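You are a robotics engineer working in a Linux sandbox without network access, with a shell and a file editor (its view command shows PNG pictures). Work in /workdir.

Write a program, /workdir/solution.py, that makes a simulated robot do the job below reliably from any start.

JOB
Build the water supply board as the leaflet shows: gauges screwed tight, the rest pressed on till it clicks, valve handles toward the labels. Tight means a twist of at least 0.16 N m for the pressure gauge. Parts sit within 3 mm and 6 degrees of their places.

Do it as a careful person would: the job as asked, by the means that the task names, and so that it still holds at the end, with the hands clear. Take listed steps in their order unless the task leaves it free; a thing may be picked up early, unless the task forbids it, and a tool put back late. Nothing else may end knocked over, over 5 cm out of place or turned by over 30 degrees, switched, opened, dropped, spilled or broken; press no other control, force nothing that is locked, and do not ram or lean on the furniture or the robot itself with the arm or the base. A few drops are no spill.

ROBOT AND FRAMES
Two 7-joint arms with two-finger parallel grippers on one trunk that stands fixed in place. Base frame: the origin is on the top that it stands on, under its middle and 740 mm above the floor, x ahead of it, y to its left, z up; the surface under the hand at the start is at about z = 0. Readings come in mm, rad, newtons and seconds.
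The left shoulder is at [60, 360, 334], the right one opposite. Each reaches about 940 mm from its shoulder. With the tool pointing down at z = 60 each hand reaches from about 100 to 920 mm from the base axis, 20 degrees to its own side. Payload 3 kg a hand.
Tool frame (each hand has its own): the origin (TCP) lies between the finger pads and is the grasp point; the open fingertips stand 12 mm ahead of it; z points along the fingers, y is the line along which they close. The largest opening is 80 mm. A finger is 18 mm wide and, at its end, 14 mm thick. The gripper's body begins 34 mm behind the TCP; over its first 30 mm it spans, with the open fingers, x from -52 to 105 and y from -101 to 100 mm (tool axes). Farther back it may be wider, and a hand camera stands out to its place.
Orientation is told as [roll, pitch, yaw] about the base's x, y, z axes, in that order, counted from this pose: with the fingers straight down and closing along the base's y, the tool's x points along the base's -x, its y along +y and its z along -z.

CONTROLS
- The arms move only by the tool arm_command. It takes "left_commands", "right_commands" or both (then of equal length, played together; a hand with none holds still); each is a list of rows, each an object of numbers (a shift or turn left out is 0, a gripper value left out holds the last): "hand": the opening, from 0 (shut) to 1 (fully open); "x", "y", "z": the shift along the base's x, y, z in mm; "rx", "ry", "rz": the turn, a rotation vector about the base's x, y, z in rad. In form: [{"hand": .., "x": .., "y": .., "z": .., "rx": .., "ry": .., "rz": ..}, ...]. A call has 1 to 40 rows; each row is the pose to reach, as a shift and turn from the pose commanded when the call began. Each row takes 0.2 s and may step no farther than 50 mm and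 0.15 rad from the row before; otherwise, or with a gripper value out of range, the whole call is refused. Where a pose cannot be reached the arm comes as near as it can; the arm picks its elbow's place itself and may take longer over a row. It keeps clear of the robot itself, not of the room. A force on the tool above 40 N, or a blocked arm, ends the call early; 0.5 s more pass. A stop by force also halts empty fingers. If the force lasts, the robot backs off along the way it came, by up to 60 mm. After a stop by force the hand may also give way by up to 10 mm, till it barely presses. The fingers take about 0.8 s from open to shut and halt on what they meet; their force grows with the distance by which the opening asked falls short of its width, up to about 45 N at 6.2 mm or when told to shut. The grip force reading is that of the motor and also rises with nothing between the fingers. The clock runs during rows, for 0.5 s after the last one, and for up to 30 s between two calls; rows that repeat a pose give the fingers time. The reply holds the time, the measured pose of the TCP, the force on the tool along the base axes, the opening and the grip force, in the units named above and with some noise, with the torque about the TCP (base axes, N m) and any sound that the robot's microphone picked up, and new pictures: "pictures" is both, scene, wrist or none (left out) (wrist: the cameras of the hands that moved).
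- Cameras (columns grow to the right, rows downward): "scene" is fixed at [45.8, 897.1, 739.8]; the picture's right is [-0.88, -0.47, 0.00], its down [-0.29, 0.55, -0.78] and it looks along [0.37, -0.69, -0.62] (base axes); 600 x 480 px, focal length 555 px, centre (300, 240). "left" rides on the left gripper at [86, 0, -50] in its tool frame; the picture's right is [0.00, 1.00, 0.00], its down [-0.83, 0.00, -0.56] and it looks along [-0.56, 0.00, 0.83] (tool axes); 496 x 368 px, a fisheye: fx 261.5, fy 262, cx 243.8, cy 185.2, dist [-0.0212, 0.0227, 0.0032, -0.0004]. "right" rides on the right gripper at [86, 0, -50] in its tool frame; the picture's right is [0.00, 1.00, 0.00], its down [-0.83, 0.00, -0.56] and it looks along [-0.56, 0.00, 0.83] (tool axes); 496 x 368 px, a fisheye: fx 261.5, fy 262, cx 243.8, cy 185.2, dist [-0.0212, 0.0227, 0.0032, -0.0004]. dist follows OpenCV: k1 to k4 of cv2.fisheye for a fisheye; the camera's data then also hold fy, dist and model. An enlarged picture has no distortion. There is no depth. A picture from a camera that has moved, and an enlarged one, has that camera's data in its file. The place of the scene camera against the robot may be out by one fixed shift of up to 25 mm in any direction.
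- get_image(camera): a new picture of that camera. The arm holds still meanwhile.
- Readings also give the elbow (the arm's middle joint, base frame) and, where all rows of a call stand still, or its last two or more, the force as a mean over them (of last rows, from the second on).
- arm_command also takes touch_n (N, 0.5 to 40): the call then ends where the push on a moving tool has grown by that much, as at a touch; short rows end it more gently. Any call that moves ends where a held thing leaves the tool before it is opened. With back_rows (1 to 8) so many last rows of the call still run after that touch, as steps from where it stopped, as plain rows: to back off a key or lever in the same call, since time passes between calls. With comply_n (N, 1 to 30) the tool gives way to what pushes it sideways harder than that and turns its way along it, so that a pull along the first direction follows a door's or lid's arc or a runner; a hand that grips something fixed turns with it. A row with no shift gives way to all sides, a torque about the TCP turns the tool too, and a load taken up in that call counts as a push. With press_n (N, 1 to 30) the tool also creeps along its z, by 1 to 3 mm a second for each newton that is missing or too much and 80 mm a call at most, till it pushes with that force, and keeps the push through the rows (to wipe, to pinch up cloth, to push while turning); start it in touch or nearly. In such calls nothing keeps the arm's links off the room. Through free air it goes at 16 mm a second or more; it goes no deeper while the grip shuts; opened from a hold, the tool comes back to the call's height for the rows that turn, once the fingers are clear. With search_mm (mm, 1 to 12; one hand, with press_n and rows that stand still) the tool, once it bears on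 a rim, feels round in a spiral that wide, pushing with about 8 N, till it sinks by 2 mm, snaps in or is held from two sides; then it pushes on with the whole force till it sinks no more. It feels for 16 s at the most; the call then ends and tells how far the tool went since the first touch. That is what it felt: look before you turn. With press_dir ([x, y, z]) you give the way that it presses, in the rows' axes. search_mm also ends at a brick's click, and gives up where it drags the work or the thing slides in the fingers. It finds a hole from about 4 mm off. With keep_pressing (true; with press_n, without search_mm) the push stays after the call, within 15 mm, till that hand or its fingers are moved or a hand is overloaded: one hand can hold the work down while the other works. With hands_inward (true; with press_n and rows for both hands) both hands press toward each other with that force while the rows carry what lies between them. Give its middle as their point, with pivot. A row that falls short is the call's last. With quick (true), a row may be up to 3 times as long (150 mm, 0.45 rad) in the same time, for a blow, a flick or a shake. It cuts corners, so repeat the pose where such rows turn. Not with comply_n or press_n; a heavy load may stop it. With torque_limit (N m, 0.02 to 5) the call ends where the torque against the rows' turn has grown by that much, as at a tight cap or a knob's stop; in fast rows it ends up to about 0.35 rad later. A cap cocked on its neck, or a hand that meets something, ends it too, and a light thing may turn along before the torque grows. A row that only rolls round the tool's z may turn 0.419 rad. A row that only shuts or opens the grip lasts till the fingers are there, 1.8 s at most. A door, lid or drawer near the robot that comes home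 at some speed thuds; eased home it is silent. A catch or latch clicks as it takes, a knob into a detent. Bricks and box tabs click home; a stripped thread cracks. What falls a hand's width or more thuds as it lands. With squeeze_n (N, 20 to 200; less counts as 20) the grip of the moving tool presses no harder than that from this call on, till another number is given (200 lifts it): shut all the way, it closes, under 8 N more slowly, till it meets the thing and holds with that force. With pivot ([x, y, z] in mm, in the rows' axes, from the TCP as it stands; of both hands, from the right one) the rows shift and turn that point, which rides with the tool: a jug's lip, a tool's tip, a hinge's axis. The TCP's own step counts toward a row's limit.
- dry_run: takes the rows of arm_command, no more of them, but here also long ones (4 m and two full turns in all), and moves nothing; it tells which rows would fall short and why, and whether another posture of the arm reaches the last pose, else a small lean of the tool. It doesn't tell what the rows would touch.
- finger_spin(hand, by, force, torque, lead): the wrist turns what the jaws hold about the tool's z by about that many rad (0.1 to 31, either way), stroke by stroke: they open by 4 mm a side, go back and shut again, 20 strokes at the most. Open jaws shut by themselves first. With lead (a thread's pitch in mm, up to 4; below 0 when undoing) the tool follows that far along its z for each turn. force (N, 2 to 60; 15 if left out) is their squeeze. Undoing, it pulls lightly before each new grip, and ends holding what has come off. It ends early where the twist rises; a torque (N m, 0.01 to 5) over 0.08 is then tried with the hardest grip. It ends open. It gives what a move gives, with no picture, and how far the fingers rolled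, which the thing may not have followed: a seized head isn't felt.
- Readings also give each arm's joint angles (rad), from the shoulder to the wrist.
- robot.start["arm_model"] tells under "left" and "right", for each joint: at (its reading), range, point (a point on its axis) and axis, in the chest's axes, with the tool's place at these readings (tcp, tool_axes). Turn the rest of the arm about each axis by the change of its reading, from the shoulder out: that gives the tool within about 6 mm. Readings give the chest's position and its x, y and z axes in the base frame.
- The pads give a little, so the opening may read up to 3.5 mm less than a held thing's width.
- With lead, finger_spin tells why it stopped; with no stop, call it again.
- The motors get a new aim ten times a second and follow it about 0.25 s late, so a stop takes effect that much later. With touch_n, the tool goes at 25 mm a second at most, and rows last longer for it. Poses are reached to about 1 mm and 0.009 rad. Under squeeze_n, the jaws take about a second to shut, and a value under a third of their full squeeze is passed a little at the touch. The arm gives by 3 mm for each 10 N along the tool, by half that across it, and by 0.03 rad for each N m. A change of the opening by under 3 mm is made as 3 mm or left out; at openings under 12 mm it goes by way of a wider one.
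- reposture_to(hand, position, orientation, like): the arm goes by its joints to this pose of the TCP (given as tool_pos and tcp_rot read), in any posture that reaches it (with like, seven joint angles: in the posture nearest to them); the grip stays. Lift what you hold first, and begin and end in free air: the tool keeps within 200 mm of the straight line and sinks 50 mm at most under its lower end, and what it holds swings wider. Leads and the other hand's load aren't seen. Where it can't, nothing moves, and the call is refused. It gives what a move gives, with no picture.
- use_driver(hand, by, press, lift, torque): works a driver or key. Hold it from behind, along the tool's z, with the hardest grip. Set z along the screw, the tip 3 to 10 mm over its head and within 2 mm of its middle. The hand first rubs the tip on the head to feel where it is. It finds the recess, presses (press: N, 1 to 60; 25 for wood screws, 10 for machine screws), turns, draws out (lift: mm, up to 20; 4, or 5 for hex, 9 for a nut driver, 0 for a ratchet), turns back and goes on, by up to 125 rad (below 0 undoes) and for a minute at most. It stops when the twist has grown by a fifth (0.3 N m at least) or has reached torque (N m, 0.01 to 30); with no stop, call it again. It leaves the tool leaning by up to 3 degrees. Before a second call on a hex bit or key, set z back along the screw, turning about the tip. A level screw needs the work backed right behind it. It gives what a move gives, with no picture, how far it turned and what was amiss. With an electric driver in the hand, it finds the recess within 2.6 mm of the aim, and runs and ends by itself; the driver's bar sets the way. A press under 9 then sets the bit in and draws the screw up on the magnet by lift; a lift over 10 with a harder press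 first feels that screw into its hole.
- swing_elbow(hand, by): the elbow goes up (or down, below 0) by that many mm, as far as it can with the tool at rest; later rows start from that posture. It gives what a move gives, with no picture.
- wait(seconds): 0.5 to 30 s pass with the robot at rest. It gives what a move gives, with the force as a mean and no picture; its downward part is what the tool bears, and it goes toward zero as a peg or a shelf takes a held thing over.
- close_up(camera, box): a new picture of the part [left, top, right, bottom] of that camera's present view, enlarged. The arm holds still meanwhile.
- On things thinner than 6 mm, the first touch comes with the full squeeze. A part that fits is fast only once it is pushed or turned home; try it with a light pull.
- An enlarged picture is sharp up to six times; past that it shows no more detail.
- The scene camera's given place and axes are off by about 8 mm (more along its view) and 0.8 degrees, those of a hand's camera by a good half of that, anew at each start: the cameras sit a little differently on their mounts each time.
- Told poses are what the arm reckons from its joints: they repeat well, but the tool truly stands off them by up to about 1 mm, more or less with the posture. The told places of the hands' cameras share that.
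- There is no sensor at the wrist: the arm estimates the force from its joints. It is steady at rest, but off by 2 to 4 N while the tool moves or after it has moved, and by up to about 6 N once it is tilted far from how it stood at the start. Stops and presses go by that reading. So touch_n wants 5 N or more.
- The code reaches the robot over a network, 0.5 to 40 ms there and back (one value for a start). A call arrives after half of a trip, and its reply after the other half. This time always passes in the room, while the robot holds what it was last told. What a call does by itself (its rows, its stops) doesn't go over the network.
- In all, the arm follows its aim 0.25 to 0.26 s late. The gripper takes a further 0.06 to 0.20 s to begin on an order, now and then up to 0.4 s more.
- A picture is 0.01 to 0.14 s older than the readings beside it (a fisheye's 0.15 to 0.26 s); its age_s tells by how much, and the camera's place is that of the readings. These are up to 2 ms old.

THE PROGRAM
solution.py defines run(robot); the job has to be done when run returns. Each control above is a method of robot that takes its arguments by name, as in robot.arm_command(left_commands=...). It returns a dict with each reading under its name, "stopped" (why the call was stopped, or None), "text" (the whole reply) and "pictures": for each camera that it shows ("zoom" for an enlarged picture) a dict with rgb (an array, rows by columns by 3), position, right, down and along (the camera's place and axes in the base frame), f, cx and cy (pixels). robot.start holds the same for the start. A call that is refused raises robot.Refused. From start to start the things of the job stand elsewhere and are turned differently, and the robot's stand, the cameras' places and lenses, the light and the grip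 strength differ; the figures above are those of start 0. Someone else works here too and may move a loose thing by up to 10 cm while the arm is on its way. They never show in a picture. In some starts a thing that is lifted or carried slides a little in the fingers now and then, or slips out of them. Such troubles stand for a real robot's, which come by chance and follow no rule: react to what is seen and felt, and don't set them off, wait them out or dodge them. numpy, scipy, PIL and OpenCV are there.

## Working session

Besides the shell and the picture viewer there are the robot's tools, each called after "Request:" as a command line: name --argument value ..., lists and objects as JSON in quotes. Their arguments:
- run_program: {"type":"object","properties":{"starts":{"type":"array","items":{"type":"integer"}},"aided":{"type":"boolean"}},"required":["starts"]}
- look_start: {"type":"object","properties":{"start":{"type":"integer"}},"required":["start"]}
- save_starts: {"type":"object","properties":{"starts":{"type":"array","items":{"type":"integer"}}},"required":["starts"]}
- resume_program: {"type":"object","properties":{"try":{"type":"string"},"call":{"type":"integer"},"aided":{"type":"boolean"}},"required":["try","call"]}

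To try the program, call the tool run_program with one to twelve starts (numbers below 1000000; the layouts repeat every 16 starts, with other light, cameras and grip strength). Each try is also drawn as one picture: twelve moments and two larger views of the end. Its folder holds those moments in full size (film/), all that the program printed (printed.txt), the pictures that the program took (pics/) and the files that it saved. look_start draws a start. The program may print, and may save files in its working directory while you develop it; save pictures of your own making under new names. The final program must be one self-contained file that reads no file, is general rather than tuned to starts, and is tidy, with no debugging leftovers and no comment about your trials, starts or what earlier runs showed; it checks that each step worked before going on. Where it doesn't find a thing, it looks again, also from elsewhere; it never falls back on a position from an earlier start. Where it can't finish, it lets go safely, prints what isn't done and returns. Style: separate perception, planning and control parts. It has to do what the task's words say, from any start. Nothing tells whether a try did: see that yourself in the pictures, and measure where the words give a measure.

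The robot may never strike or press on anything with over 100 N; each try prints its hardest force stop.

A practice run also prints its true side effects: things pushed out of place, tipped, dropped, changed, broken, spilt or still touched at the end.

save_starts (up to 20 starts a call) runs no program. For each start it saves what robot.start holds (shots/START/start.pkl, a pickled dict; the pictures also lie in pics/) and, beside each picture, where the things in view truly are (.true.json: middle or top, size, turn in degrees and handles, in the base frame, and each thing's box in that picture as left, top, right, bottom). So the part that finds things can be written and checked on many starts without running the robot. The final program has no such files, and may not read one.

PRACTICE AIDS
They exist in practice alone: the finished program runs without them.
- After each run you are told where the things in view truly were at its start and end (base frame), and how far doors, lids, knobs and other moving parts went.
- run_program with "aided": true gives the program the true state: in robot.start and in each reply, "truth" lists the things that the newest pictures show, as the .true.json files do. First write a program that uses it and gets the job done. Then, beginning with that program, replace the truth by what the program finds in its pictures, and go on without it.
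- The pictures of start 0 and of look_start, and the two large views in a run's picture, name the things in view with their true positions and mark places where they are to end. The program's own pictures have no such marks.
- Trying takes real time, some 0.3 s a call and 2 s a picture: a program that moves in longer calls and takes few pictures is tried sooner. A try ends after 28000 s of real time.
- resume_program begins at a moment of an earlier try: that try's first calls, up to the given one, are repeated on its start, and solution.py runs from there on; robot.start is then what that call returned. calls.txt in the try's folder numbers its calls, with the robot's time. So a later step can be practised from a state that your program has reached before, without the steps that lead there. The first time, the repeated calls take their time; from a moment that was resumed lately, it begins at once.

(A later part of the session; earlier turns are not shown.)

Request:
run_program --starts '[40,46,48,49,50,51,52,53,54,55,56,57]' --aided true

```text
start 40: the program ran to its end; ended at 2254 s after 1370 calls; force stops 5, the hardest at 45 N; side effects: none; picture: runs/033_start40/film.png
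truly, at the start (base frame, mm): cold water header middle [533.0, -352.0, 32.0], turned 159.0 degrees; hot water header middle [325.0, -196.0, 32.0], turned 0.0 degrees; pressure gauge middle [312.0, 530.0, 22.0], turned 104.0 degrees; pressure gauge middle [465.0, -7.0, 22.0], turned 169.0 degrees; cold ball valve middle [327.0, 297.0, 24.0], turned 43.0 degrees; cold ball valve middle [234.0, 314.0, 21.0], turned 166.0 degrees; hot ball valve middle [476.0, 107.0, 19.0], turned 16.0 degrees; hot ball valve middle [480.0, 536.0, 15.0], turned -163.0 degrees; brass end stop middle [516.0, 216.0, 12.0], turned 69.0 degrees; brass end stop middle [615.0, 363.0, 12.0], turned -7.0 degrees; leaflet middle [639.0, 45.0, 193.0], turned -90.0 degrees; fitting pegboard middle [367.0, 377.0, 10.0], turned -90.0 degrees; leaflet middle [991.0, -175.0, 233.0], turned 90.0 degrees; panel schedule middle [991.0, 265.0, 233.0], turned 90.0 degrees
truly, at the end (base frame, mm): cold water header middle [274.0, 45.0, 62.0], turned -90.0 degrees; hot water header middle [386.0, 45.0, 62.0], turned -90.0 degrees; pressure gauge middle [386.0, 163.0, 89.0], turned -77.0 degrees; pressure gauge middle [274.0, 163.0, 89.0], turned 40.0 degrees; cold ball valve middle [266.0, -27.0, 111.0], turned -90.0 degrees; cold ball valve middle [266.0, 93.0, 111.0], turned -91.0 degrees; hot ball valve middle [378.0, 93.0, 111.0], turned -90.0 degrees; hot ball valve middle [378.0, -27.0, 111.0], turned -91.0 degrees; brass end stop middle [274.0, 33.0, 88.0], turned 175.0 degrees; brass end stop middle [386.0, 33.0, 88.0], turned -73.0 degrees; brass end stop middle [386.0, -87.0, 88.0], turned 76.0 degrees
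Setback: the end stop could not be gripped.
Setback: the red header slipped out of the left hand.
Setback: the end stop slipped out of the left hand.
Setback: the end stop slipped out of the right hand.
Setback: the end stop has moved.
Setback: the end stop slipped out of the right hand.
The water supply board is built.

start 46: the program ran to its end; ended at 1941 s after 1213 calls; force stops 1, the hardest at 40 N; side effects: none; picture: runs/033_start46/film.png
truly, at the start (base frame, mm): cold water header middle [457.0, -471.0, 32.0], turned 14.0 degrees; hot water header middle [455.0, -359.0, 32.0], turned -2.0 degrees; pressure gauge middle [589.0, 162.0, 22.0], turned 174.0 degrees; pressure gauge middle [305.0, 419.0, 22.0], turned -167.0 degrees; cold ball valve middle [330.0, 216.0, 29.0], turned -31.0 degrees; cold ball valve middle [10.0, 191.0, 15.0], turned 167.0 degrees; cold ball valve middle [318.0, 130.0, 20.0], turned -112.0 degrees; hot ball valve middle [189.0, 101.0, 22.0], turned -153.0 degrees; hot ball valve middle [306.0, 300.0, 24.0], turned 29.0 degrees; brass end stop middle [106.0, 107.0, 12.0], turned -133.0 degrees; brass end stop middle [517.0, 63.0, 12.0], turned -96.0 degrees; brass end stop middle [481.0, 224.0, 21.0], turned 18.0 degrees; leaflet middle [639.0, -105.0, 193.0], turned -90.0 degrees; fitting pegboard middle [365.0, 240.0, 10.0], turned -90.0 degrees; leaflet middle [991.0, -325.0, 233.0], turned 90.0 degrees
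truly, at the end (base frame, mm): cold water header middle [274.0, -105.0, 62.0], turned -90.0 degrees; hot water header middle [386.0, -105.0, 62.0], turned -90.0 degrees; pressure gauge middle [386.0, 13.0, 89.0], turned 111.0 degrees; pressure gauge middle [274.0, 13.0, 89.0], turned -39.0 degrees; cold ball valve middle [266.0, -177.0, 111.0], turned -90.0 degrees; cold ball valve middle [266.0, -237.0, 111.0], turned -91.0 degrees; cold ball valve middle [266.0, -57.0, 111.0], turned -90.0 degrees; hot ball valve middle [378.0, -177.0, 111.0], turned -91.0 degrees; hot ball valve middle [378.0, -57.0, 111.0], turned -91.0 degrees; brass end stop middle [386.0, -237.0, 88.0], turned -44.0 degrees; brass end stop middle [386.0, -117.0, 88.0], turned 161.0 degrees; brass end stop middle [274.0, -117.0, 89.0], turned -42.0 degrees
Setback: the end stop has moved.
Setback: the end stop is no longer where it was.
Setback: the red header slipped out of the right hand.
Setback: the right hand touched something on its way to the red valve.
The water supply board is built.

start 48: the program ran to its end; ended at 1699 s after 1047 calls; force stops 5, the hardest at 45 N; side effects: none; picture: runs/033_start48/film.png
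truly, at the start (base frame, mm): cold water header middle [452.0, -402.0, 32.0], turned 165.0 degrees; hot water header middle [364.0, -288.0, 32.0], turned 7.0 degrees; pressure gauge middle [605.0, 272.0, 22.0], turned -132.0 degrees; pressure gauge middle [475.0, 1.0, 22.0], turned 123.0 degrees; cold ball valve middle [198.0, 202.0, 15.0], turned -139.0 degrees; cold ball valve middle [488.0, 562.0, 15.0], turned 15.0 degrees; cold ball valve middle [234.0, 273.0, 21.0], turned 121.0 degrees; hot ball valve middle [654.0, 354.0, 15.0], turned 101.0 degrees; hot ball valve middle [335.0, 355.0, 24.0], turned 141.0 degrees; brass end stop middle [293.0, 279.0, 21.0], turned 141.0 degrees; brass end stop middle [296.0, 504.0, 12.0], turned -116.0 degrees; brass end stop middle [522.0, 182.0, 12.0], turned -107.0 degrees; leaflet middle [639.0, -4.0, 193.0], turned -91.0 degrees; fitting pegboard middle [365.0, 340.0, 10.0], turned -90.0 degrees
truly, at the end (base frame, mm): cold water header middle [274.0, -5.0, 62.0], turned -90.0 degrees; hot water header middle [386.0, -5.0, 62.0], turned -90.0 degrees; pressure gauge middle [386.0, 113.0, 89.0], turned 151.0 degrees; pressure gauge middle [274.0, 113.0, 89.0], turned 158.0 degrees; cold ball valve middle [266.0, 43.0, 111.0], turned -90.0 degrees; cold ball valve middle [266.0, -137.0, 111.0], turned -90.0 degrees; cold ball valve middle [266.0, -77.0, 111.0], turned -91.0 degrees; hot ball valve middle [378.0, -77.0, 111.0], turned -91.0 degrees; hot ball valve middle [378.0, 43.0, 111.0], turned -89.0 degrees; brass end stop middle [274.0, -17.0, 88.0], turned -132.0 degrees; brass end stop middle [386.0, -17.0, 88.0], turned 0.0 degrees; brass end stop middle [386.0, -137.0, 88.0], turned -45.0 degrees
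Setback: the right hand touched something on its way to the end stop.
Setback: the left hand touched something on its way to the end stop.
Setback: the left hand shut to 2 mm on the end stop.
The water supply board is built.

start 49: the program ran to its end; ended at 1788 s after 1108 calls; force stops 1, the hardest at 40 N; side effects: none; picture: runs/033_start49/film.png
truly, at the start (base frame, mm): cold water header middle [306.0, -447.0, 32.0], turned 2.0 degrees; hot water header middle [359.0, -379.0, 32.0], turned -5.0 degrees; pressure gauge middle [476.0, 48.0, 22.0], turned -18.0 degrees; pressure gauge middle [179.0, 29.0, 24.0], turned 95.0 degrees; cold ball valve middle [177.0, 283.0, 15.0], turned 149.0 degrees; cold ball valve middle [471.0, -101.0, 20.0], turned 172.0 degrees; hot ball valve middle [584.0, 221.0, 15.0], turned -8.0 degrees; hot ball valve middle [176.0, 134.0, 15.0], turned 70.0 degrees; brass end stop middle [442.0, 420.0, 12.0], turned 74.0 degrees; brass end stop middle [347.0, 171.0, 21.0], turned 39.0 degrees; brass end stop middle [432.0, 226.0, 21.0], turned 178.0 degrees; leaflet middle [635.0, -93.0, 193.0], turned -91.0 degrees; fitting pegboard middle [365.0, 240.0, 10.0], turned -90.0 degrees
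truly, at the end (base frame, mm): cold water header middle [274.0, -105.0, 62.0], turned -90.0 degrees; hot water header middle [386.0, -105.0, 62.0], turned -90.0 degrees; pressure gauge middle [274.0, 13.0, 89.0], turned -53.0 degrees; pressure gauge middle [386.0, 13.0, 89.0], turned -175.0 degrees; cold ball valve middle [266.0, -237.0, 111.0], turned -89.0 degrees; cold ball valve middle [266.0, -57.0, 111.0], turned -91.0 degrees; cold ball valve middle [266.0, -177.0, 111.0], turned -92.0 degrees; hot ball valve middle [378.0, -177.0, 111.0], turned -91.0 degrees; hot ball valve middle [378.0, -57.0, 111.0], turned -91.0 degrees; brass end stop middle [386.0, -237.0, 88.0], turned -4.0 degrees; brass end stop middle [274.0, -117.0, 88.0], turned 121.0 degrees; brass end stop middle [386.0, -117.0, 88.0], turned 154.0 degrees
Setback: the gauge slipped out of the right hand.
Setback: the gauge has moved.
The water supply board is built.

start 50: the program ran to its end; ended at 1779 s after 1092 calls; force stops 0; side effects: none; picture: runs/033_start50/film.png
truly, at the start (base frame, mm): cold water header middle [264.0, -597.0, 32.0], turned 163.0 degrees; hot water header middle [229.0, -475.0, 32.0], turned 8.0 degrees; pressure gauge middle [511.0, 264.0, 22.0], turned 170.0 degrees; pressure gauge middle [415.0, 180.0, 31.0], turned 151.0 degrees; cold ball valve middle [239.0, 70.0, 24.0], turned 10.0 degrees; cold ball valve middle [250.0, 311.0, 16.0], turned -136.0 degrees; hot ball valve middle [322.0, 65.0, 25.0], turned 31.0 degrees; brass end stop middle [453.0, 4.0, 12.0], turned 70.0 degrees; brass end stop middle [431.0, 337.0, 12.0], turned 180.0 degrees; brass end stop middle [455.0, 66.0, 12.0], turned 66.0 degrees; leaflet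 middle [589.0, -155.0, 193.0], turned -90.0 degrees; panel schedule middle [941.0, 65.0, 233.0], turned 90.0 degrees
truly, at the end (base frame, mm): cold water header middle [224.0, -155.0, 62.0], turned -90.0 degrees; hot water header middle [336.0, -155.0, 62.0], turned -90.0 degrees; pressure gauge middle [336.0, -37.0, 89.0], turned 151.0 degrees; pressure gauge middle [224.0, -37.0, 89.0], turned 102.0 degrees; cold ball valve middle [216.0, -227.0, 111.0], turned -91.0 degrees; cold ball valve middle [216.0, -107.0, 111.0], turned -88.0 degrees; cold ball valve middle [216.0, -287.0, 111.0], turned -90.0 degrees; hot ball valve middle [328.0, -107.0, 111.0], turned -91.0 degrees; hot ball valve middle [328.0, -227.0, 111.0], turned -88.0 degrees; brass end stop middle [336.0, -167.0, 88.0], turned -179.0 degrees; brass end stop middle [336.0, -287.0, 88.0], turned 149.0 degrees; brass end stop middle [224.0, -167.0, 88.0], turned 135.0 degrees
Setback: the right arm could not bring the blue header to its place.
Setback: the right arm could not bring the blue header to its place.
The water supply board is built.

start 51: the program ran to its end; ended at 2135 s after 1372 calls; force stops 1, the hardest at 40 N; side effects: none; picture: runs/033_start51/film.png
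truly, at the start (base frame, mm): cold water header middle [308.0, -532.0, 32.0], turned -6.0 degrees; hot water header middle [479.0, -299.0, 32.0], turned 90.0 degrees; pressure gauge middle [424.0, 240.0, 31.0], turned 176.0 degrees; pressure gauge middle [480.0, 30.0, 22.0], turned -1.0 degrees; cold ball valve middle [468.0, 382.0, 15.0], turned 174.0 degrees; cold ball valve middle [154.0, 262.0, 15.0], turned 85.0 degrees; cold ball valve middle [492.0, 209.0, 24.0], turned -165.0 degrees; hot ball valve middle [443.0, 338.0, 17.0], turned 50.0 degrees; hot ball valve middle [176.0, 92.0, 15.0], turned 139.0 degrees; brass end stop middle [260.0, 287.0, 12.0], turned -68.0 degrees; brass end stop middle [311.0, 309.0, 21.0], turned 24.0 degrees; brass end stop middle [241.0, 331.0, 12.0], turned 58.0 degrees; leaflet middle [639.0, -105.0, 193.0], turned -90.0 degrees; fitting pegboard middle [421.0, 219.0, 10.0], turned -94.0 degrees; leaflet middle [991.0, -325.0, 233.0], turned 90.0 degrees
truly, at the end (base frame, mm): cold water header middle [274.0, -105.0, 62.0], turned -90.0 degrees; hot water header middle [386.0, -105.0, 62.0], turned -90.0 degrees; pressure gauge middle [274.0, 13.0, 89.0], turned 139.0 degrees; pressure gauge middle [386.0, 13.0, 89.0], turned -149.0 degrees; cold ball valve middle [266.0, -237.0, 111.0], turned -90.0 degrees; cold ball valve middle [266.0, -177.0, 111.0], turned -92.0 degrees; cold ball valve middle [266.0, -57.0, 111.0], turned -90.0 degrees; hot ball valve middle [378.0, -177.0, 111.0], turned -91.0 degrees; hot ball valve middle [378.0, -57.0, 111.0], turned -87.0 degrees; brass end stop middle [274.0, -117.0, 88.0], turned -162.0 degrees; brass end stop middle [386.0, -117.0, 88.0], turned 136.0 degrees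; brass end stop middle [386.0, -237.0, 88.0], turned -135.0 degrees
Setback: the hands found no way to meet.
Setback: the end stop slipped out of the left hand.
Setback: the blue valve slipped out of the left hand.
Setback: the blue valve slipped out of the right hand.
The water supply board is built.

start 52: the program ran to its end; ended at 1496 s after 958 calls; force stops 2, the hardest at 40 N; side effects: none; picture: runs/033_start52/film.png
truly, at the start (base frame, mm): cold water header middle [259.0, -560.0, 32.0], turned 19.0 degrees; hot water header middle [343.0, -418.0, 32.0], turned 6.0 degrees; pressure gauge middle [516.0, 312.0, 24.0], turned -89.0 degrees; pressure gauge middle [457.0, -265.0, 22.0], turned 36.0 degrees; cold ball valve middle [407.0, 246.0, 24.0], turned 76.0 degrees; cold ball valve middle [208.0, 370.0, 15.0], turned -165.0 degrees; cold ball valve middle [477.0, 56.0, 19.0], turned -17.0 degrees; hot ball valve middle [373.0, 358.0, 17.0], turned -120.0 degrees; hot ball valve middle [313.0, 288.0, 24.0], turned -69.0 degrees; brass end stop middle [159.0, 165.0, 12.0], turned 144.0 degrees; brass end stop middle [621.0, 230.0, 12.0], turned 74.0 degrees; brass end stop middle [89.0, 0.0, 12.0], turned -41.0 degrees; leaflet middle [637.0, -92.0, 193.0], turned -92.0 degrees; fitting pegboard middle [352.0, 234.0, 10.0], turned -91.0 degrees
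truly, at the end (base frame, mm): cold water header middle [274.0, -105.0, 62.0], turned -90.0 degrees; hot water header middle [386.0, -105.0, 62.0], turned -90.0 degrees; pressure gauge middle [386.0, 13.0, 89.0], turned -98.0 degrees; pressure gauge middle [274.0, 13.0, 89.0], turned 60.0 degrees; cold ball valve middle [266.0, -177.0, 111.0], turned -91.0 degrees; cold ball valve middle [266.0, -237.0, 111.0], turned -90.0 degrees; cold ball valve middle [266.0, -57.0, 111.0], turned -90.0 degrees; hot ball valve middle [378.0, -177.0, 111.0], turned -89.0 degrees; hot ball valve middle [378.0, -57.0, 111.0], turned -91.0 degrees; brass end stop middle [386.0, -237.0, 88.0], turned -121.0 degrees; brass end stop middle [386.0, -117.0, 88.0], turned 59.0 degrees; brass end stop middle [274.0, -117.0, 88.0], turned 4.0 degrees
The water supply board is built.

start 53: the program ran to its end; ended at 1941 s after 1202 calls; force stops 1, the hardest at 40 N; side effects: none; picture: runs/033_start53/film.png
truly, at the start (base frame, mm): cold water header middle [388.0, -358.0, 32.0], turned -18.0 degrees; hot water header middle [303.0, -201.0, 32.0], turned -172.0 degrees; pressure gauge middle [151.0, 528.0, 22.0], turned 74.0 degrees; pressure gauge middle [473.0, 662.0, 24.0], turned 123.0 degrees; cold ball valve middle [132.0, 461.0, 15.0], turned -82.0 degrees; cold ball valve middle [350.0, 580.0, 15.0], turned -11.0 degrees; cold ball valve middle [433.0, 614.0, 15.0], turned 2.0 degrees; hot ball valve middle [328.0, 401.0, 25.0], turned -73.0 degrees; hot ball valve middle [376.0, 310.0, 29.0], turned -23.0 degrees; brass end stop middle [652.0, 360.0, 12.0], turned -91.0 degrees; brass end stop middle [541.0, 585.0, 12.0], turned -39.0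 degrees; brass end stop middle [446.0, 409.0, 21.0], turned 134.0 degrees; leaflet middle [644.0, 103.0, 193.0], turned -90.0 degrees; fitting pegboard middle [334.0, 411.0, 10.0], turned -89.0 degrees
truly, at the end (base frame, mm): cold water header middle [274.0, 95.0, 62.0], turned -90.0 degrees; hot water header middle [386.0, 95.0, 62.0], turned -90.0 degrees; pressure gauge middle [386.0, 213.0, 89.0], turned 102.0 degrees; pressure gauge middle [274.0, 213.0, 89.0], turned 20.0 degrees; cold ball valve middle [266.0, 143.0, 111.0], turned -90.0 degrees; cold ball valve middle [266.0, 23.0, 111.0], turned -90.0 degrees; cold ball valve middle [266.0, -37.0, 111.0], turned -91.0 degrees; hot ball valve middle [378.0, 23.0, 111.0], turned -89.0 degrees; hot ball valve middle [378.0, 143.0, 111.0], turned -91.0 degrees; brass end stop middle [386.0, -37.0, 88.0], turned -91.0 degrees; brass end stop middle [386.0, 83.0, 88.0], turned 72.0 degrees; brass end stop middle [274.0, 83.0, 88.0], turned 59.0 degrees
Setback: the end stop slipped out of the left hand.
Setback: the end stop slipped out of the left hand.
Setback: the red valve slipped out of the right hand.
Setback: the red valve slipped out of the left hand.
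The water supply board is built.

start 54: the program ran to its end; ended at 1677 s after 1059 calls; force stops 0; side effects: none; picture: runs/033_start54/film.png
truly, at the start (base frame, mm): cold water header middle [224.0, -528.0, 32.0], turned -9.0 degrees; hot water header middle [470.0, -267.0, 32.0], turned -103.0 degrees; pressure gauge middle [398.0, 413.0, 22.0], turned 81.0 degrees; pressure gauge middle [403.0, 118.0, 20.0], turned 179.0 degrees; cold ball valve middle [482.0, 116.0, 15.0], turned -17.0 degrees; cold ball valve middle [490.0, 342.0, 21.0], turned 27.0 degrees; cold ball valve middle [177.0, 128.0, 15.0], turned -25.0 degrees; hot ball valve middle [590.0, 176.0, 15.0], turned -109.0 degrees; hot ball valve middle [250.0, 410.0, 15.0], turned -117.0 degrees; brass end stop middle [137.0, 243.0, 12.0], turned 30.0 degrees; brass end stop middle [335.0, 395.0, 12.0], turned -76.0 degrees; brass end stop middle [602.0, 337.0, 12.0], turned 177.0 degrees; leaflet middle [639.0, -105.0, 193.0], turned -90.0 degrees; fitting pegboard middle [365.0, 240.0, 10.0], turned -90.0 degrees
truly, at the end (base frame, mm): cold water header middle [274.0, -105.0, 62.0], turned -90.0 degrees; hot water header middle [386.0, -105.0, 62.0], turned -90.0 degrees; pressure gauge middle [386.0, 13.0, 89.0], turned 108.0 degrees; pressure gauge middle [274.0, 13.0, 89.0], turned -155.0 degrees; cold ball valve middle [266.0, -57.0, 111.0], turned -90.0 degrees; cold ball valve middle [266.0, -237.0, 111.0], turned -92.0 degrees; cold ball valve middle [266.0, -177.0, 111.0], turned -90.0 degrees; hot ball valve middle [378.0, -57.0, 111.0], turned -89.0 degrees; hot ball valve middle [378.0, -177.0, 111.0], turned -90.0 degrees; brass end stop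 middle [386.0, -237.0, 88.0], turned 148.0 degrees; brass end stop middle [274.0, -117.0, 88.0], turned 126.0 degrees; brass end stop middle [386.0, -117.0, 88.0], turned 65.0 degrees
Setback: the right arm could not bring the blue header to its place.
Setback: the right hand shut to 0 mm on the end stop.
The water supply board is built.

start 55: the program ran to its end; ended at 1787 s after 1081 calls; force stops 1, the hardest at 40 N; side effects: none; picture: runs/033_start55/film.png
truly, at the start (base frame, mm): cold water header middle [318.0, -410.0, 32.0], turned 10.0 degrees; hot water header middle [454.0, -276.0, 32.0], turned 176.0 degrees; pressure gauge middle [396.0, 520.0, 22.0], turned -10.0 degrees; pressure gauge middle [374.0, 306.0, 31.0], turned -8.0 degrees; cold ball valve middle [402.0, 368.0, 25.0], turned 0.0 degrees; cold ball valve middle [467.0, 121.0, 19.0], turned -8.0 degrees; cold ball valve middle [387.0, 229.0, 23.0], turned 130.0 degrees; hot ball valve middle [146.0, 242.0, 15.0], turned 145.0 degrees; hot ball valve middle [558.0, 251.0, 15.0], turned 107.0 degrees; brass end stop middle [466.0, 188.0, 12.0], turned -46.0 degrees; brass end stop middle [289.0, 525.0, 12.0], turned -78.0 degrees; brass end stop middle [104.0, 202.0, 12.0], turned -112.0 degrees; leaflet middle [639.0, -5.0, 193.0], turned -90.0 degrees; fitting pegboard middle [365.0, 340.0, 10.0], turned -90.0 degrees; panel schedule middle [991.0, 215.0, 233.0], turned 90.0 degrees; leaflet middle [991.0, -225.0, 233.0], turned 90.0 degrees
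truly, at the end (base frame, mm): cold water header middle [274.0, -5.0, 62.0], turned -90.0 degrees; hot water header middle [386.0, -5.0, 62.0], turned -90.0 degrees; pressure gauge middle [386.0, 113.0, 89.0], turned -18.0 degrees; pressure gauge middle [274.0, 113.0, 89.0], turned 2.0 degrees; cold ball valve middle [266.0, -77.0, 111.0], turned -89.0 degrees; cold ball valve middle [266.0, -137.0, 111.0], turned -90.0 degrees; cold ball valve middle [266.0, 43.0, 111.0], turned -91.0 degrees; hot ball valve middle [378.0, 43.0, 111.0], turned -89.0 degrees; hot ball valve middle [378.0, -77.0, 111.0], turned -91.0 degrees; brass end stop middle [386.0, -137.0, 88.0], turned -13.0 degrees; brass end stop middle [274.0, -17.0, 88.0], turned 29.0 degrees; brass end stop middle [386.0, -17.0, 88.0], turned 92.0 degrees
Setback: the right hand touched something on its way to the end stop.
The water supply board is built.

start 56: the program ran to its end; ended at 1798 s after 1121 calls; force stops 5, the hardest at 40 N; side effects: none; picture: runs/033_start56/film.png
truly, at the start (base frame, mm): cold water header middle [533.0, -352.0, 32.0], turned 159.0 degrees; hot water header middle [325.0, -196.0, 32.0], turned 0.0 degrees; pressure gauge middle [312.0, 530.0, 22.0], turned 104.0 degrees; pressure gauge middle [465.0, -7.0, 22.0], turned 169.0 degrees; cold ball valve middle [327.0, 297.0, 24.0], turned 43.0 degrees; cold ball valve middle [183.0, 192.0, 15.0], turned 21.0 degrees; cold ball valve middle [234.0, 314.0, 21.0], turned 166.0 degrees; hot ball valve middle [476.0, 107.0, 19.0], turned 16.0 degrees; hot ball valve middle [480.0, 536.0, 15.0], turned -163.0 degrees; brass end stop middle [516.0, 216.0, 12.0], turned 69.0 degrees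; brass end stop middle [615.0, 363.0, 12.0], turned -7.0 degrees; brass end stop middle [119.0, 171.0, 12.0], turned -155.0 degrees; leaflet middle [639.0, 45.0, 193.0], turned -90.0 degrees; fitting pegboard middle [367.0, 377.0, 10.0], turned -90.0 degrees; leaflet middle [991.0, -175.0, 233.0], turned 90.0 degrees; panel schedule middle [991.0, 265.0, 233.0], turned 90.0 degrees
truly, at the end (base frame, mm): cold water header middle [274.0, 45.0, 62.0], turned -90.0 degrees; hot water header middle [386.0, 45.0, 62.0], turned -90.0 degrees; pressure gauge middle [386.0, 163.0, 89.0], turned -76.0 degrees; pressure gauge middle [274.0, 163.0, 89.0], turned -151.0 degrees; cold ball valve middle [266.0, -27.0, 111.0], turned -91.0 degrees; cold ball valve middle [266.0, 93.0, 111.0], turned -89.0 degrees; cold ball valve middle [266.0, -87.0, 111.0], turned -91.0 degrees; hot ball valve middle [378.0, 93.0, 111.0], turned -91.0 degrees; hot ball valve middle [378.0, -27.0, 111.0], turned -91.0 degrees; brass end stop middle [274.0, 33.0, 88.0], turned 104.0 degrees; brass end stop middle [386.0, 33.0, 88.0], turned -105.0 degrees; brass end stop middle [386.0, -87.0, 88.0], turned 8.0 degrees
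Setback: the end stop has moved.
Setback: the end stop slipped out of the left hand.
The water supply board is built.

start 57: the program ran to its end; ended at 1984 s after 1236 calls; force stops 1, the hardest at 40 N; side effects: none; picture: runs/033_start57/film.png
truly, at the start (base frame, mm): cold water header middle [454.0, -488.0, 32.0], turned -11.0 degrees; hot water header middle [385.0, -356.0, 32.0], turned 3.0 degrees; pressure gauge middle [530.0, 315.0, 22.0], turned 93.0 degrees; pressure gauge middle [469.0, 93.0, 24.0], turned 179.0 degrees; cold ball valve middle [255.0, 379.0, 15.0], turned 154.0 degrees; cold ball valve middle [379.0, 178.0, 24.0], turned 127.0 degrees; cold ball valve middle [722.0, 243.0, 15.0], turned 13.0 degrees; hot ball valve middle [307.0, 148.0, 24.0], turned -120.0 degrees; hot ball valve middle [150.0, 229.0, 15.0], turned -117.0 degrees; brass end stop middle [465.0, 389.0, 12.0], turned -71.0 degrees; brass end stop middle [586.0, 192.0, 12.0], turned -140.0 degrees; brass end stop middle [511.0, -6.0, 12.0], turned -71.0 degrees; leaflet middle [639.0, -105.0, 193.0], turned -90.0 degrees; panel schedule middle [991.0, 115.0, 233.0], turned 90.0 degrees; fitting pegboard middle [346.0, 225.0, 10.0], turned -92.0 degrees
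truly, at the end (base frame, mm): cold water header middle [274.0, -105.0, 62.0], turned -90.0 degrees; hot water header middle [386.0, -105.0, 62.0], turned -90.0 degrees; pressure gauge middle [386.0, 13.0, 89.0], turned 104.0 degrees; cold ball valve middle [266.0, -177.0, 111.0], turned -92.0 degrees; cold ball valve middle [266.0, -237.0, 111.0], turned -90.0 degrees; hot ball valve middle [378.0, -57.0, 111.0], turned -91.0 degrees; hot ball valve middle [378.0, -177.0, 111.0], turned -91.0 degrees; brass end stop middle [386.0, -237.0, 88.0], turned -119.0 degrees; brass end stop middle [386.0, -117.0, 88.0], turned 67.0 degrees
Setback: the red header slipped out of the right hand.
The water supply board is built.
```

View /workdir/runs/033_start57/film.png

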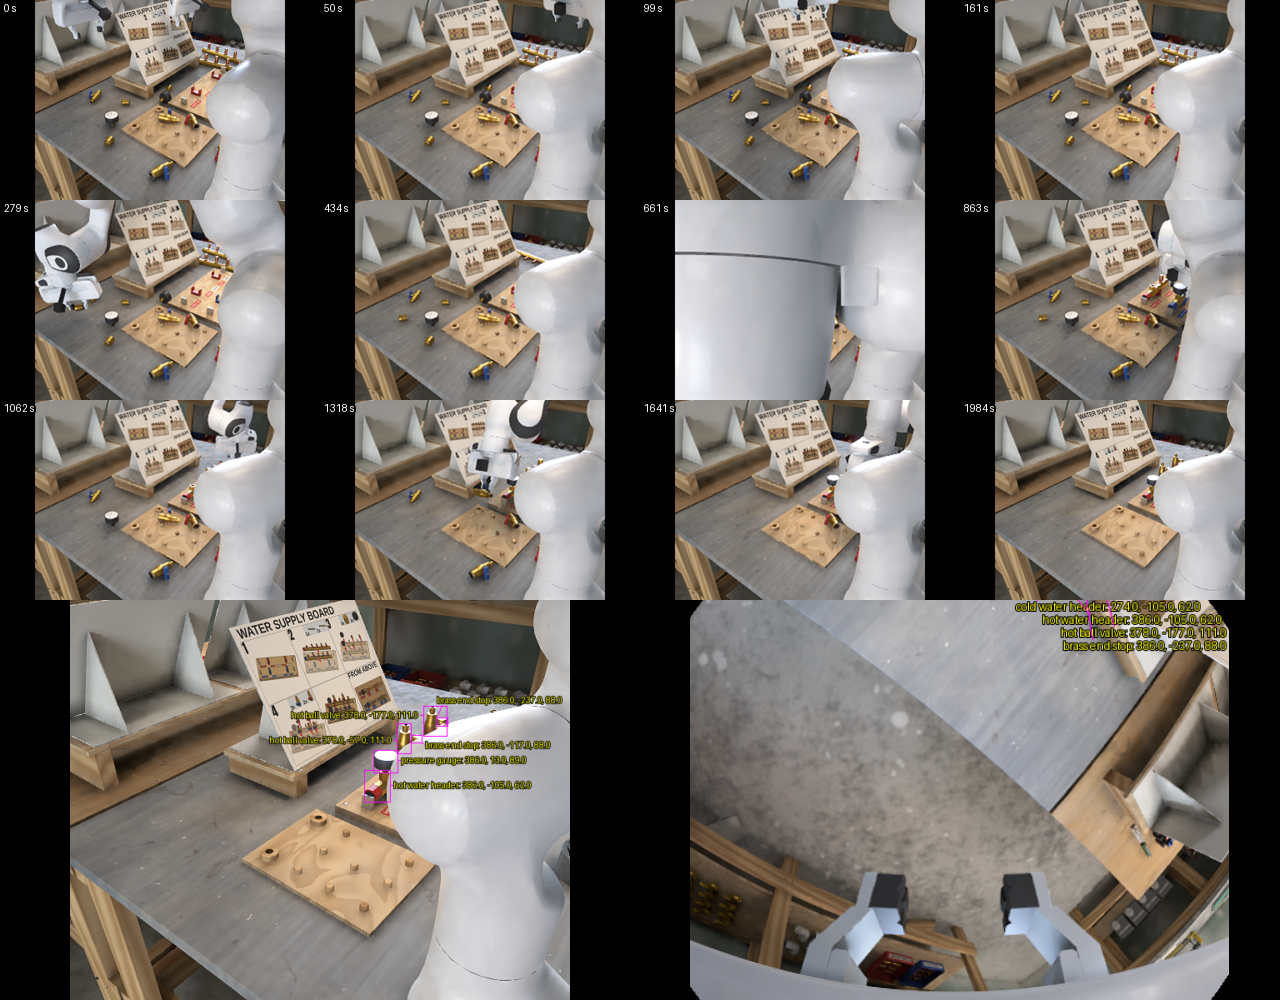

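```bash
cd /workdir; ls runs/033_start57 runs/033_start57/film; cat runs/033_start57/printed.txt; for s in 40 46 48 49 50 51 52 53 54 55 56 57; do echo "== $s"; grep -E "PRINT|refused|travel failed|swing left|stopped" runs/033_start$s/log.txt | grep -v "stopped: touch\|finger_spin\|touched something (" | cut -c1-170 | head -14; done
```

```text
runs/033_start57:
calls.txt
film
film.png
job.pkl
log.txt
pics
printed.txt
snaps.pkl
solution.py

runs/033_start57/film:
00_0s.png
01_50s.png
02_99s.png
03_161s.png
04_279s.png
05_434s.png
06_661s.png
07_863s.png
08_1062s.png
09_1318s.png
10_1641s.png
11_1984s.png
Setback: the red header slipped out of the right hand.
The water supply board is built.
== 40
 223   310  1076      [arm_command] stopped: stopped in row 22 (left hand): the force on the tool changed by as much as was asked; the commanded pose now lies on the row'
 234   325  1111  PRINT Setback: the end stop could not be gripped.
 266   384  1201     [arm_command] stopped: stopped in row 12 (right hand): the force on the tool changed by as much as was asked; the commanded pose now lies on the row'
 275   395  1213     [arm_command] stopped: stopped in row 6 (right hand): the force on the tool changed by as much as was asked; the commanded pose now lies on the row's
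 276   396  1214     [arm_command] stopped: stopped in row 3 (right hand): the force on the tool passed its limit at 40 N (the readings are from after the stop); the comm
 303   438  1264     [arm_command] stopped: stopped in row 4 (left hand): the held thing left the tool; the commanded pose is now the measured one
 303   438  1264  PRINT Setback: the red header slipped out of the left hand.
 374   568  1431     [arm_command] stopped: stopped in row 12 (left hand): the force on the tool changed by as much as was asked; the commanded pose now lies on the row's
 399   604  1473     [arm_command] stopped: stopped in row 4 (left hand): the held thing left the tool; the commanded pose is now the measured one
 399   604  1473  PRINT Setback: the end stop slipped out of the left hand.
 473   738  1685      [arm_command] stopped: stopped in row 21 (right hand): the force on the tool changed by as much as was asked; the commanded pose now lies on the row
 524   812  1780     [arm_command] stopped: stopped in row 11 (left hand): the force on the tool changed by as much as was asked; the commanded pose now lies on the row's
 562   879  1859       [arm_command] stopped: stopped in row 21 (left hand): the force on the tool changed by as much as was asked; the commanded pose now lies on the row
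 594   927  1910     [arm_command] stopped: stopped in row 5 (right hand): the force on the tool changed by as much as was asked; the commanded pose now lies on the row's
== 46
 222   293  1015  PRINT Setback: the end stop has moved.
 233   308  1045  PRINT Setback: the end stop is no longer where it was.
 289   422  1277      [arm_command] stopped: stopped in row 21 (right hand): the force on the tool changed by as much as was asked; the commanded pose now lies on the row
 320   466  1330     [arm_command] stopped: stopped in row 13 (right hand): the force on the tool changed by as much as was asked; the commanded pose now lies on the row'
 357   522  1398       [arm_command] stopped: stopped in row 20 (right hand): the force on the tool changed by as much as was asked; the commanded pose now lies on the ro
 376   550  1427     [arm_command] stopped: stopped in row 7 (right hand): the held thing left the tool; the commanded pose is now the measured one
 376   550  1427  PRINT Setback: the red header slipped out of the right hand.
 463   665  1572     [arm_command] stopped: stopped in row 12 (right hand): the force on the tool changed by as much as was asked; the commanded pose now lies on the row'
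 522   753  1701     [arm_command] stopped: stopped in row 13 (right hand): the force on the tool changed by as much as was asked; the commanded pose now lies on the row'
 562   812  1771     [arm_command] stopped: stopped in row 5 (left hand): the force on the tool changed by as much as was asked; the commanded pose now lies on the row's 
 565   815  1776     [arm_command] stopped: stopped in row 6 (left hand): the force on the tool changed by as much as was asked; the commanded pose now lies on the row's 
 634  1004  2014     [arm_command] stopped: stopped in row 13 (left hand): the force on the tool changed by as much as was asked; the commanded pose now lies on the row's
 644  1016  2030     [arm_command] stopped: stopped in row 6 (left hand): the force on the tool changed by as much as was asked; the commanded pose now lies on the row's 
 685  1086  2116       [arm_command] stopped: stopped in row 21 (left hand): the force on the tool changed by as much as was asked; the commanded pose now lies on the row
== 48
 219   279   951      [arm_command] stopped: stopped in row 21 (left hand): the force on the tool changed by as much as was asked; the commanded pose now lies on the row'
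 243   321  1015     [arm_command] stopped: stopped in row 2 (right hand): the force on the tool passed its limit at 45 N (the readings are from after the stop); the comm
 244   322  1016       [arm_command] stopped: stopped in row 3 (right hand): the force on the tool changed by as much as was asked; the commanded pose now lies on the row
 244   322  1016  PRINT Setback: the right hand touched something on its way to the end stop.
 263   357  1060     [arm_command] stopped: stopped in row 6 (left hand): the force on the tool passed its limit at 40 N (the readings are from after the stop); the comma
 266   359  1062     [arm_command] stopped: stopped in row 2 (left hand): the force on the tool passed its limit at 43 N (the readings are from after the stop); the comma
 267   360  1063       [arm_command] stopped: stopped in row 3 (left hand): the force on the tool changed by as much as was asked; the commanded pose now lies on the row'
 267   360  1063  PRINT Setback: the left hand touched something on its way to the end stop.
 301   435  1218      [arm_command] stopped: stopped in row 21 (right hand): the force on the tool changed by as much as was asked; the commanded pose now lies on the row
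 331   483  1283     [arm_command] stopped: stopped in row 12 (right hand): the force on the tool changed by as much as was asked; the commanded pose now lies on the row'
 371   543  1350     [arm_command] stopped: stopped in row 13 (left hand): the force on the tool changed by as much as was asked; the commanded pose now lies on the row's
 429   625  1460     [arm_command] stopped: stopped in row 10 (left hand): the force on the tool changed by as much as was asked; the commanded pose now lies on the row's
 437   634  1473     [arm_command] stopped: stopped in row 6 (left hand): the force on the tool changed by as much as was asked; the commanded pose now lies on the row's 
 438   636  1475     [arm_command] stopped: stopped in row 6 (left hand): the force on the tool passed its limit at 40 N (the readings are from after the stop); the comma
== 49
 210   279  1032      [arm_command] stopped: stopped in row 21 (right hand): the force on the tool changed by as much as was asked; the commanded pose now lies on the row
 247   336  1104     [arm_command] stopped: stopped in row 11 (left hand): the force on the tool changed by as much as was asked; the commanded pose now lies on the row's
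 256   347  1117     [arm_command] stopped: stopped in row 5 (left hand): the force on the tool changed by as much as was asked; the commanded pose now lies on the row's 
 297   401  1186     [arm_command] stopped: stopped in row 12 (left hand): the force on the tool changed by as much as was asked; the commanded pose now lies on the row's
 355   484  1296     [arm_command] stopped: stopped in row 13 (left hand): the force on the tool changed by as much as was asked; the commanded pose now lies on the row's
 389   531  1361     [arm_command] stopped: stopped in row 5 (left hand): the force on the tool changed by as much as was asked; the commanded pose now lies on the row's 
 392   535  1366     [arm_command] stopped: stopped in row 5 (left hand): the force on the tool changed by as much as was asked; the commanded pose now lies on the row's 
 464   715  1575     [arm_command] stopped: stopped in row 13 (left hand): the force on the tool changed by as much as was asked; the commanded pose now lies on the row's
 531   808  1697     [arm_command] stopped: stopped in row 13 (right hand): the force on the tool changed by as much as was asked; the commanded pose now lies on the row'
 560   868  1767      [arm_command] stopped: stopped in row 4 (right hand): the held thing left the tool; the commanded pose is now the measured one
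 560   868  1767  PRINT Setback: the gauge slipped out of the right hand.
 626   998  1923     [refused] reposture_to it found no way there; nothing moved [-0.86, 0.81, 1.59, 2.9, -1.32, 0.85, 1.38]
 627  1000  1925     [refused] reposture_to it found no way there; nothing moved [-0.86, 0.81, 1.59, 2.9, -1.32, 0.85, 1.38]
 628  1002  1927     [refused] reposture_to it found no way there; nothing moved [-0.86, 0.81, 1.59, 2.9, -1.32, 0.85, 1.38]
== 50
 213   288   974      [arm_command] stopped: stopped in row 22 (right hand): the force on the tool changed by as much as was asked; the commanded pose now lies on the row
 244   345  1061   [refused] reposture_to it found no way there; nothing moved [-1.29, 1.55, 1.57, 2.89, -1.21, 1.55, -1.54]
 244   345  1062   [refused] reposture_to it found no way there; nothing moved [-1.26, 1.48, 1.63, 2.83, -1.3, 1.47, -1.49]
 245   346  1064   [refused] reposture_to it found no way there; nothing moved [-1.29, 1.55, 1.57, 2.89, -1.21, 1.55, -1.54]
 246   348  1066   [refused] reposture_to it found no way there; nothing moved [-1.29, 1.55, 1.57, 2.89, -1.21, 1.55, -1.54]
 246   348  1066   travel failed right [-1.   1.3  1.5  2.7 -0.7  1.3 -1.6] [-1.3  1.6  1.6  2.9 -1.2  1.5 -1.5]
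 246   348  1066  PRINT Setback: the right arm could not bring the blue header to its place.
 254   368  1098    [arm_command] stopped: stopped in row 22 (right hand): the force on the tool changed by as much as was asked; the commanded pose now lies on the row's
 271   396  1215   travel failed right [-0.4 -0.2 -0.3  2.9  0.3  0.7 -2.6] [-1.3  1.6  1.6  2.9 -1.2  1.5 -1.5]
 271   396  1215  PRINT Setback: the right arm could not bring the blue header to its place.
 276   435  1264    [arm_command] stopped: stopped in row 22 (right hand): the force on the tool changed by as much as was asked; the commanded pose now lies on the row's
 311   490  1331     [arm_command] stopped: stopped in row 12 (right hand): the force on the tool changed by as much as was asked; the commanded pose now lies on the row'
 347   552  1423       [arm_command] stopped: stopped in row 20 (right hand): the force on the tool changed by as much as was asked; the commanded pose now lies on the ro
 383   609  1499     [arm_command] stopped: stopped in row 10 (right hand): the force on the tool changed by as much as was asked; the commanded pose now lies on the row'
== 51
 229   308   994      [arm_command] stopped: stopped in row 21 (left hand): the force on the tool changed by as much as was asked; the commanded pose now lies on the row'
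 252   345  1045   [refused] reposture_to it found no way there; nothing moved [0.06, -0.15, 0.15, 2.89, 1.66, -0.03, -1.55]
 254   352  1055   [refused] reposture_to it found no way there; nothing moved [0.44, -0.4, 0.6, 2.85, 1.5, 0.12, -1.81]
 265   364  1071     [arm_command] stopped: stopped in row 10 (right hand): the force on the tool changed by as much as was asked; the commanded pose now lies on the row'
 273   374  1082     [arm_command] stopped: stopped in row 6 (right hand): the force on the tool changed by as much as was asked; the commanded pose now lies on the row's
 274   375  1083     [arm_command] stopped: stopped in row 3 (right hand): the force on the tool passed its limit at 40 N (the readings are from after the stop); the comm
 311   430  1158     [arm_command] stopped: stopped in row 13 (left hand): the force on the tool changed by as much as was asked; the commanded pose now lies on the row's
 355   497  1241  PRINT Setback: the hands found no way to meet.
 362   510  1262    [arm_command] stopped: stopped in row 20 (right hand): the force on the tool changed by as much as was asked; the commanded pose now lies on the row's
 553   768  1700     [arm_command] stopped: stopped in row 13 (left hand): the force on the tool changed by as much as was asked; the commanded pose now lies on the row's
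 562   779  1716     [arm_command] stopped: stopped in row 6 (left hand): the force on the tool changed by as much as was asked; the commanded pose now lies on the row's 
 602   838  1788     [arm_command] stopped: stopped in row 5 (right hand): the force on the tool changed by as much as was asked; the commanded pose now lies on the row's
 605   842  1792     [arm_command] stopped: stopped in row 5 (right hand): the force on the tool changed by as much as was asked; the commanded pose now lies on the row's
 670  1022  2023     [arm_command] stopped: stopped in row 13 (left hand): the force on the tool changed by as much as was asked; the commanded pose now lies on the row's
== 52
 224   281   933     [arm_command] stopped: stopped in row 11 (right hand): the force on the tool changed by as much as was asked; the commanded pose now lies on the row'
 243   312   978     [refused] reposture_to it found no way there; nothing moved [0.95, -1.42, -1.51, 2.91, -1.48, 1.44, -0.96]
 244   314   980     [refused] reposture_to it found no way there; nothing moved [0.95, -1.42, -1.51, 2.91, -1.48, 1.44, -0.96]
 245   315   981     [refused] reposture_to it found no way there; nothing moved [0.95, -1.42, -1.51, 2.91, -1.48, 1.44, -0.96]
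 246   316   982     [refused] reposture_to it found no way there; nothing moved [0.95, -1.42, -1.51, 2.91, -1.48, 1.44, -0.96]
 246   316   982     travel failed right [ 1.  -1.3 -1.2  2.9 -1.2  1.4 -0.8] [ 1.  -1.4 -1.5  2.9 -1.5  1.4 -1. ]
 272   351  1023     [arm_command] stopped: stopped in row 12 (left hand): the force on the tool changed by as much as was asked; the commanded pose now lies on the row's
 281   361  1034     [arm_command] stopped: stopped in row 5 (left hand): the force on the tool changed by as much as was asked; the commanded pose now lies on the row's 
 349   459  1202     [arm_command] stopped: stopped in row 13 (right hand): the force on the tool changed by as much as was asked; the commanded pose now lies on the row'
 350   460  1204    [arm_command] stopped: stopped in row 3 (right hand): the force on the tool passed its limit at 40 N (the readings are from after the stop); the comma
 380   499  1257     [arm_command] stopped: stopped in row 5 (right hand): the force on the tool changed by as much as was asked; the commanded pose now lies on the row's
 383   503  1263     [arm_command] stopped: stopped in row 5 (right hand): the force on the tool changed by as much as was asked; the commanded pose now lies on the row's
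 454   702  1507     [arm_command] stopped: stopped in row 6 (right hand): the force on the tool changed by as much as was asked; the commanded pose now lies on the row's
 455   706  1515     [arm_command] stopped: stopped in row 5 (right hand): it sank and bears again, or is held from two sides; the commanded pose is now the measured one 
== 53
 220   293   874     [arm_command] stopped: stopped in row 13 (left hand): the force on the tool changed by as much as was asked; the commanded pose now lies on the row's
 253   340   947     [arm_command] stopped: stopped in row 13 (left hand): the force on the tool changed by as much as was asked; the commanded pose now lies on the row's
 313   426  1079     [arm_command] stopped: stopped in row 13 (right hand): the force on the tool changed by as much as was asked; the commanded pose now lies on the row'
 322   436  1092     [arm_command] stopped: stopped in row 6 (right hand): the force on the tool changed by as much as was asked; the commanded pose now lies on the row's
 392   539  1251     [arm_command] stopped: stopped in row 6 (right hand): the force on the tool changed by as much as was asked; the commanded pose now lies on the row's
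 395   542  1257     [arm_command] stopped: stopped in row 5 (right hand): the force on the tool changed by as much as was asked; the commanded pose now lies on the row's
 396   547  1267     [arm_command] stopped: stopped in row 5 (right hand): it sank and bears again, or is held from two sides; the commanded pose is now the measured one 
 505   791  1582      [arm_command] stopped: stopped in row 8 (left hand): the held thing left the tool; the commanded pose is now the measured one
 505   791  1582  PRINT Setback: the end stop slipped out of the left hand.
 557   883  1696      [arm_command] stopped: stopped in row 4 (left hand): the held thing left the tool; the commanded pose is now the measured one
 557   883  1696  PRINT Setback: the end stop slipped out of the left hand.
 620   995  1847       [arm_command] stopped: stopped in row 21 (left hand): the force on the tool changed by as much as was asked; the commanded pose now lies on the row
 683  1108  2011       [arm_command] stopped: stopped in row 21 (left hand): the force on the tool changed by as much as was asked; the commanded pose now lies on the row
 710  1146  2056     [arm_command] stopped: stopped in row 5 (left hand): the force on the tool changed by as much as was asked; the commanded pose now lies on the row's 
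== 54
 207   284  1140   [refused] reposture_to it found no way there; nothing moved [0.84, -0.08, -1.28, 2.89, -1.62, -0.42, -2.44]
 207   284  1140   [refused] reposture_to it found no way there; nothing moved [0.85, -0.26, -1.24, 2.67, -1.5, 0.02, -2.8]
 207   284  1142   [refused] reposture_to it found no way there; nothing moved [0.84, -0.27, -1.61, 2.85, -1.84, -0.26, -2.74]
 207   284  1144   [refused] reposture_to it found no way there; nothing moved [0.58, -0.46, -1.11, 2.84, -1.32, 0.12, -2.69]
 207   284  1144   travel failed right [ 0.9 -0.1 -1.5  2.5 -2.  -0.3 -2.7] [ 1.1 -0.2 -0.4  2.8  0.3  0.8 -2.6]
 207   284  1144  PRINT Setback: the right arm could not bring the blue header to its place.
 208   284  1148   [refused] reposture_to it found no way there; nothing moved [0.74, -0.11, -1.25, 2.51, -1.28, 0.13, -2.77]
 208   284  1150   [refused] reposture_to it found no way there; nothing moved [0.56, -0.46, -1.18, 2.72, -1.52, 0.1, -2.82]
 208   284  1152   [refused] reposture_to it found no way there; nothing moved [0.62, -0.22, -1.07, 2.55, -1.4, 0.13, -2.72]
 208   284  1153   [refused] reposture_to it found no way there; nothing moved [0.62, -0.31, -1.31, 2.78, -1.4, -0.01, -2.79]
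 208   284  1153   travel failed right [ 0.9 -0.1 -1.5  2.5 -2.  -0.3 -2.7] [-0.2  0.3 -0.1  2.2  0.3  1.  -2.7]
 208   284  1155   [refused] reposture_to it found no way there; nothing moved [0.71, -0.26, -1.28, 2.61, -1.41, -0.04, -2.65]
 208   284  1156   [refused] reposture_to it found no way there; nothing moved [0.74, -0.32, -1.43, 2.8, -1.37, -0.12, -2.65]
 216   302  1175    [arm_command] stopped: stopped in row 21 (right hand): the force on the tool changed by as much as was asked; the commanded pose now lies on the row's
== 55
 222   319  1071   [refused] reposture_to it found no way there; nothing moved [1.11, 0.0, -1.5, 2.4, -2.03, -0.03, -2.81]
 233   335  1094     [arm_command] stopped: stopped in row 13 (right hand): the force on the tool changed by as much as was asked; the commanded pose now lies on the row'
 241   346  1106     [arm_command] stopped: stopped in row 5 (right hand): the force on the tool changed by as much as was asked; the commanded pose now lies on the row's
 242   347  1107     [arm_command] stopped: stopped in row 3 (right hand): the force on the tool passed its limit at 40 N (the readings are from after the stop); the comm
 277   400  1190     [arm_command] stopped: stopped in row 13 (right hand): the force on the tool changed by as much as was asked; the commanded pose now lies on the row'
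 286   411  1202     [arm_command] stopped: stopped in row 6 (right hand): the force on the tool changed by as much as was asked; the commanded pose now lies on the row's
 316   456  1252       [arm_command] stopped: stopped in row 16 (right hand): the force on the tool changed by as much as was asked; the commanded pose now lies on the ro
 316   456  1252  PRINT Setback: the right hand touched something on its way to the end stop.
 342   504  1310     [refused] reposture_to it found no way there; nothing moved [-0.76, 0.32, 1.76, 2.76, 1.69, -0.34, -2.19]
 373   547  1378     [arm_command] stopped: stopped in row 6 (right hand): the force on the tool changed by as much as was asked; the commanded pose now lies on the row's
 374   555  1391     [arm_command] stopped: stopped in row 5 (right hand): it sank and bears again, or is held from two sides; the commanded pose is now the measured one 
 382   564  1404     [arm_command] stopped: stopped in row 6 (right hand): the force on the tool changed by as much as was asked; the commanded pose now lies on the row's
 412   606  1453     [arm_command] stopped: stopped in row 6 (right hand): the force on the tool changed by as much as was asked; the commanded pose now lies on the row's
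 415   610  1458     [arm_command] stopped: stopped in row 6 (right hand): the force on the tool changed by as much as was asked; the commanded pose now lies on the row's
== 56
 220   296  1039      [arm_command] stopped: stopped in row 20 (left hand): the force on the tool changed by as much as was asked; the commanded pose now lies on the row'
 256   352  1105     [arm_command] stopped: stopped in row 9 (right hand): the force on the tool changed by as much as was asked; the commanded pose now lies on the row's
 265   364  1117     [arm_command] stopped: stopped in row 6 (right hand): the force on the tool changed by as much as was asked; the commanded pose now lies on the row's
 266   364  1117     [arm_command] stopped: stopped in row 3 (right hand): the force on the tool passed its limit at 40 N (the readings are from after the stop); the comm
 267   365  1118    [arm_command] stopped: stopped in row 1 (right hand): the force on the tool passed its limit at 40 N (the readings are from after the stop); the comma
 307   422  1193     [arm_command] stopped: stopped in row 13 (left hand): the force on the tool changed by as much as was asked; the commanded pose now lies on the row's
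 317   434  1207     [arm_command] stopped: stopped in row 5 (left hand): the force on the tool changed by as much as was asked; the commanded pose now lies on the row's 
 346   477  1258  PRINT Setback: the end stop has moved.
 381   539  1339      [arm_command] stopped: stopped in row 21 (right hand): the force on the tool changed by as much as was asked; the commanded pose now lies on the row
 432   615  1451     [arm_command] stopped: stopped in row 12 (left hand): the force on the tool changed by as much as was asked; the commanded pose now lies on the row's
 472   675  1518     [arm_command] stopped: stopped in row 5 (right hand): the force on the tool changed by as much as was asked; the commanded pose now lies on the row's
 475   679  1523     [arm_command] stopped: stopped in row 5 (right hand): the force on the tool changed by as much as was asked; the commanded pose now lies on the row's
 511   831  1696     [arm_command] stopped: stopped in row 9 (left hand): the held thing left the tool; the commanded pose is now the measured one
 511   831  1696  PRINT Setback: the end stop slipped out of the left hand.
== 57
 218   284   887      [arm_command] stopped: stopped in row 21 (left hand): the force on the tool changed by as much as was asked; the commanded pose now lies on the row'
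 260   358  1020     [arm_command] stopped: stopped in row 11 (right hand): the force on the tool changed by as much as was asked; the commanded pose now lies on the row'
 269   369  1031     [arm_command] stopped: stopped in row 6 (right hand): the force on the tool changed by as much as was asked; the commanded pose now lies on the row's
 270   370  1032     [arm_command] stopped: stopped in row 3 (right hand): the force on the tool passed its limit at 40 N (the readings are from after the stop); the comm
 294   413  1108   [reposture_to] stopped: stopped (right hand): the held thing left the tool; the commanded pose is now the measured one
 294   413  1108  PRINT Setback: the red header slipped out of the right hand.
 352   496  1225       [arm_command] stopped: stopped in row 21 (right hand): the force on the tool changed by as much as was asked; the commanded pose now lies on the ro
 383   544  1290       [arm_command] stopped: stopped in row 21 (right hand): the force on the tool changed by as much as was asked; the commanded pose now lies on the ro
 419   597  1353     [arm_command] stopped: stopped in row 12 (right hand): the force on the tool changed by as much as was asked; the commanded pose now lies on the row'
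 485   698  1477     [arm_command] stopped: stopped in row 13 (right hand): the force on the tool changed by as much as was asked; the commanded pose now lies on the row'
 543   777  1592     [arm_command] stopped: stopped in row 6 (left hand): the force on the tool changed by as much as was asked; the commanded pose now lies on the row's 
 546   780  1597     [arm_command] stopped: stopped in row 6 (left hand): the force on the tool changed by as much as was asked; the commanded pose now lies on the row's 
 614   967  1822     [arm_command] stopped: stopped in row 13 (right hand): the force on the tool changed by as much as was asked; the commanded pose now lies on the row'
 654  1038  1911       [arm_command] stopped: stopped in row 21 (right hand): the force on the tool changed by as much as was asked; the commanded pose now lies on the ro
```

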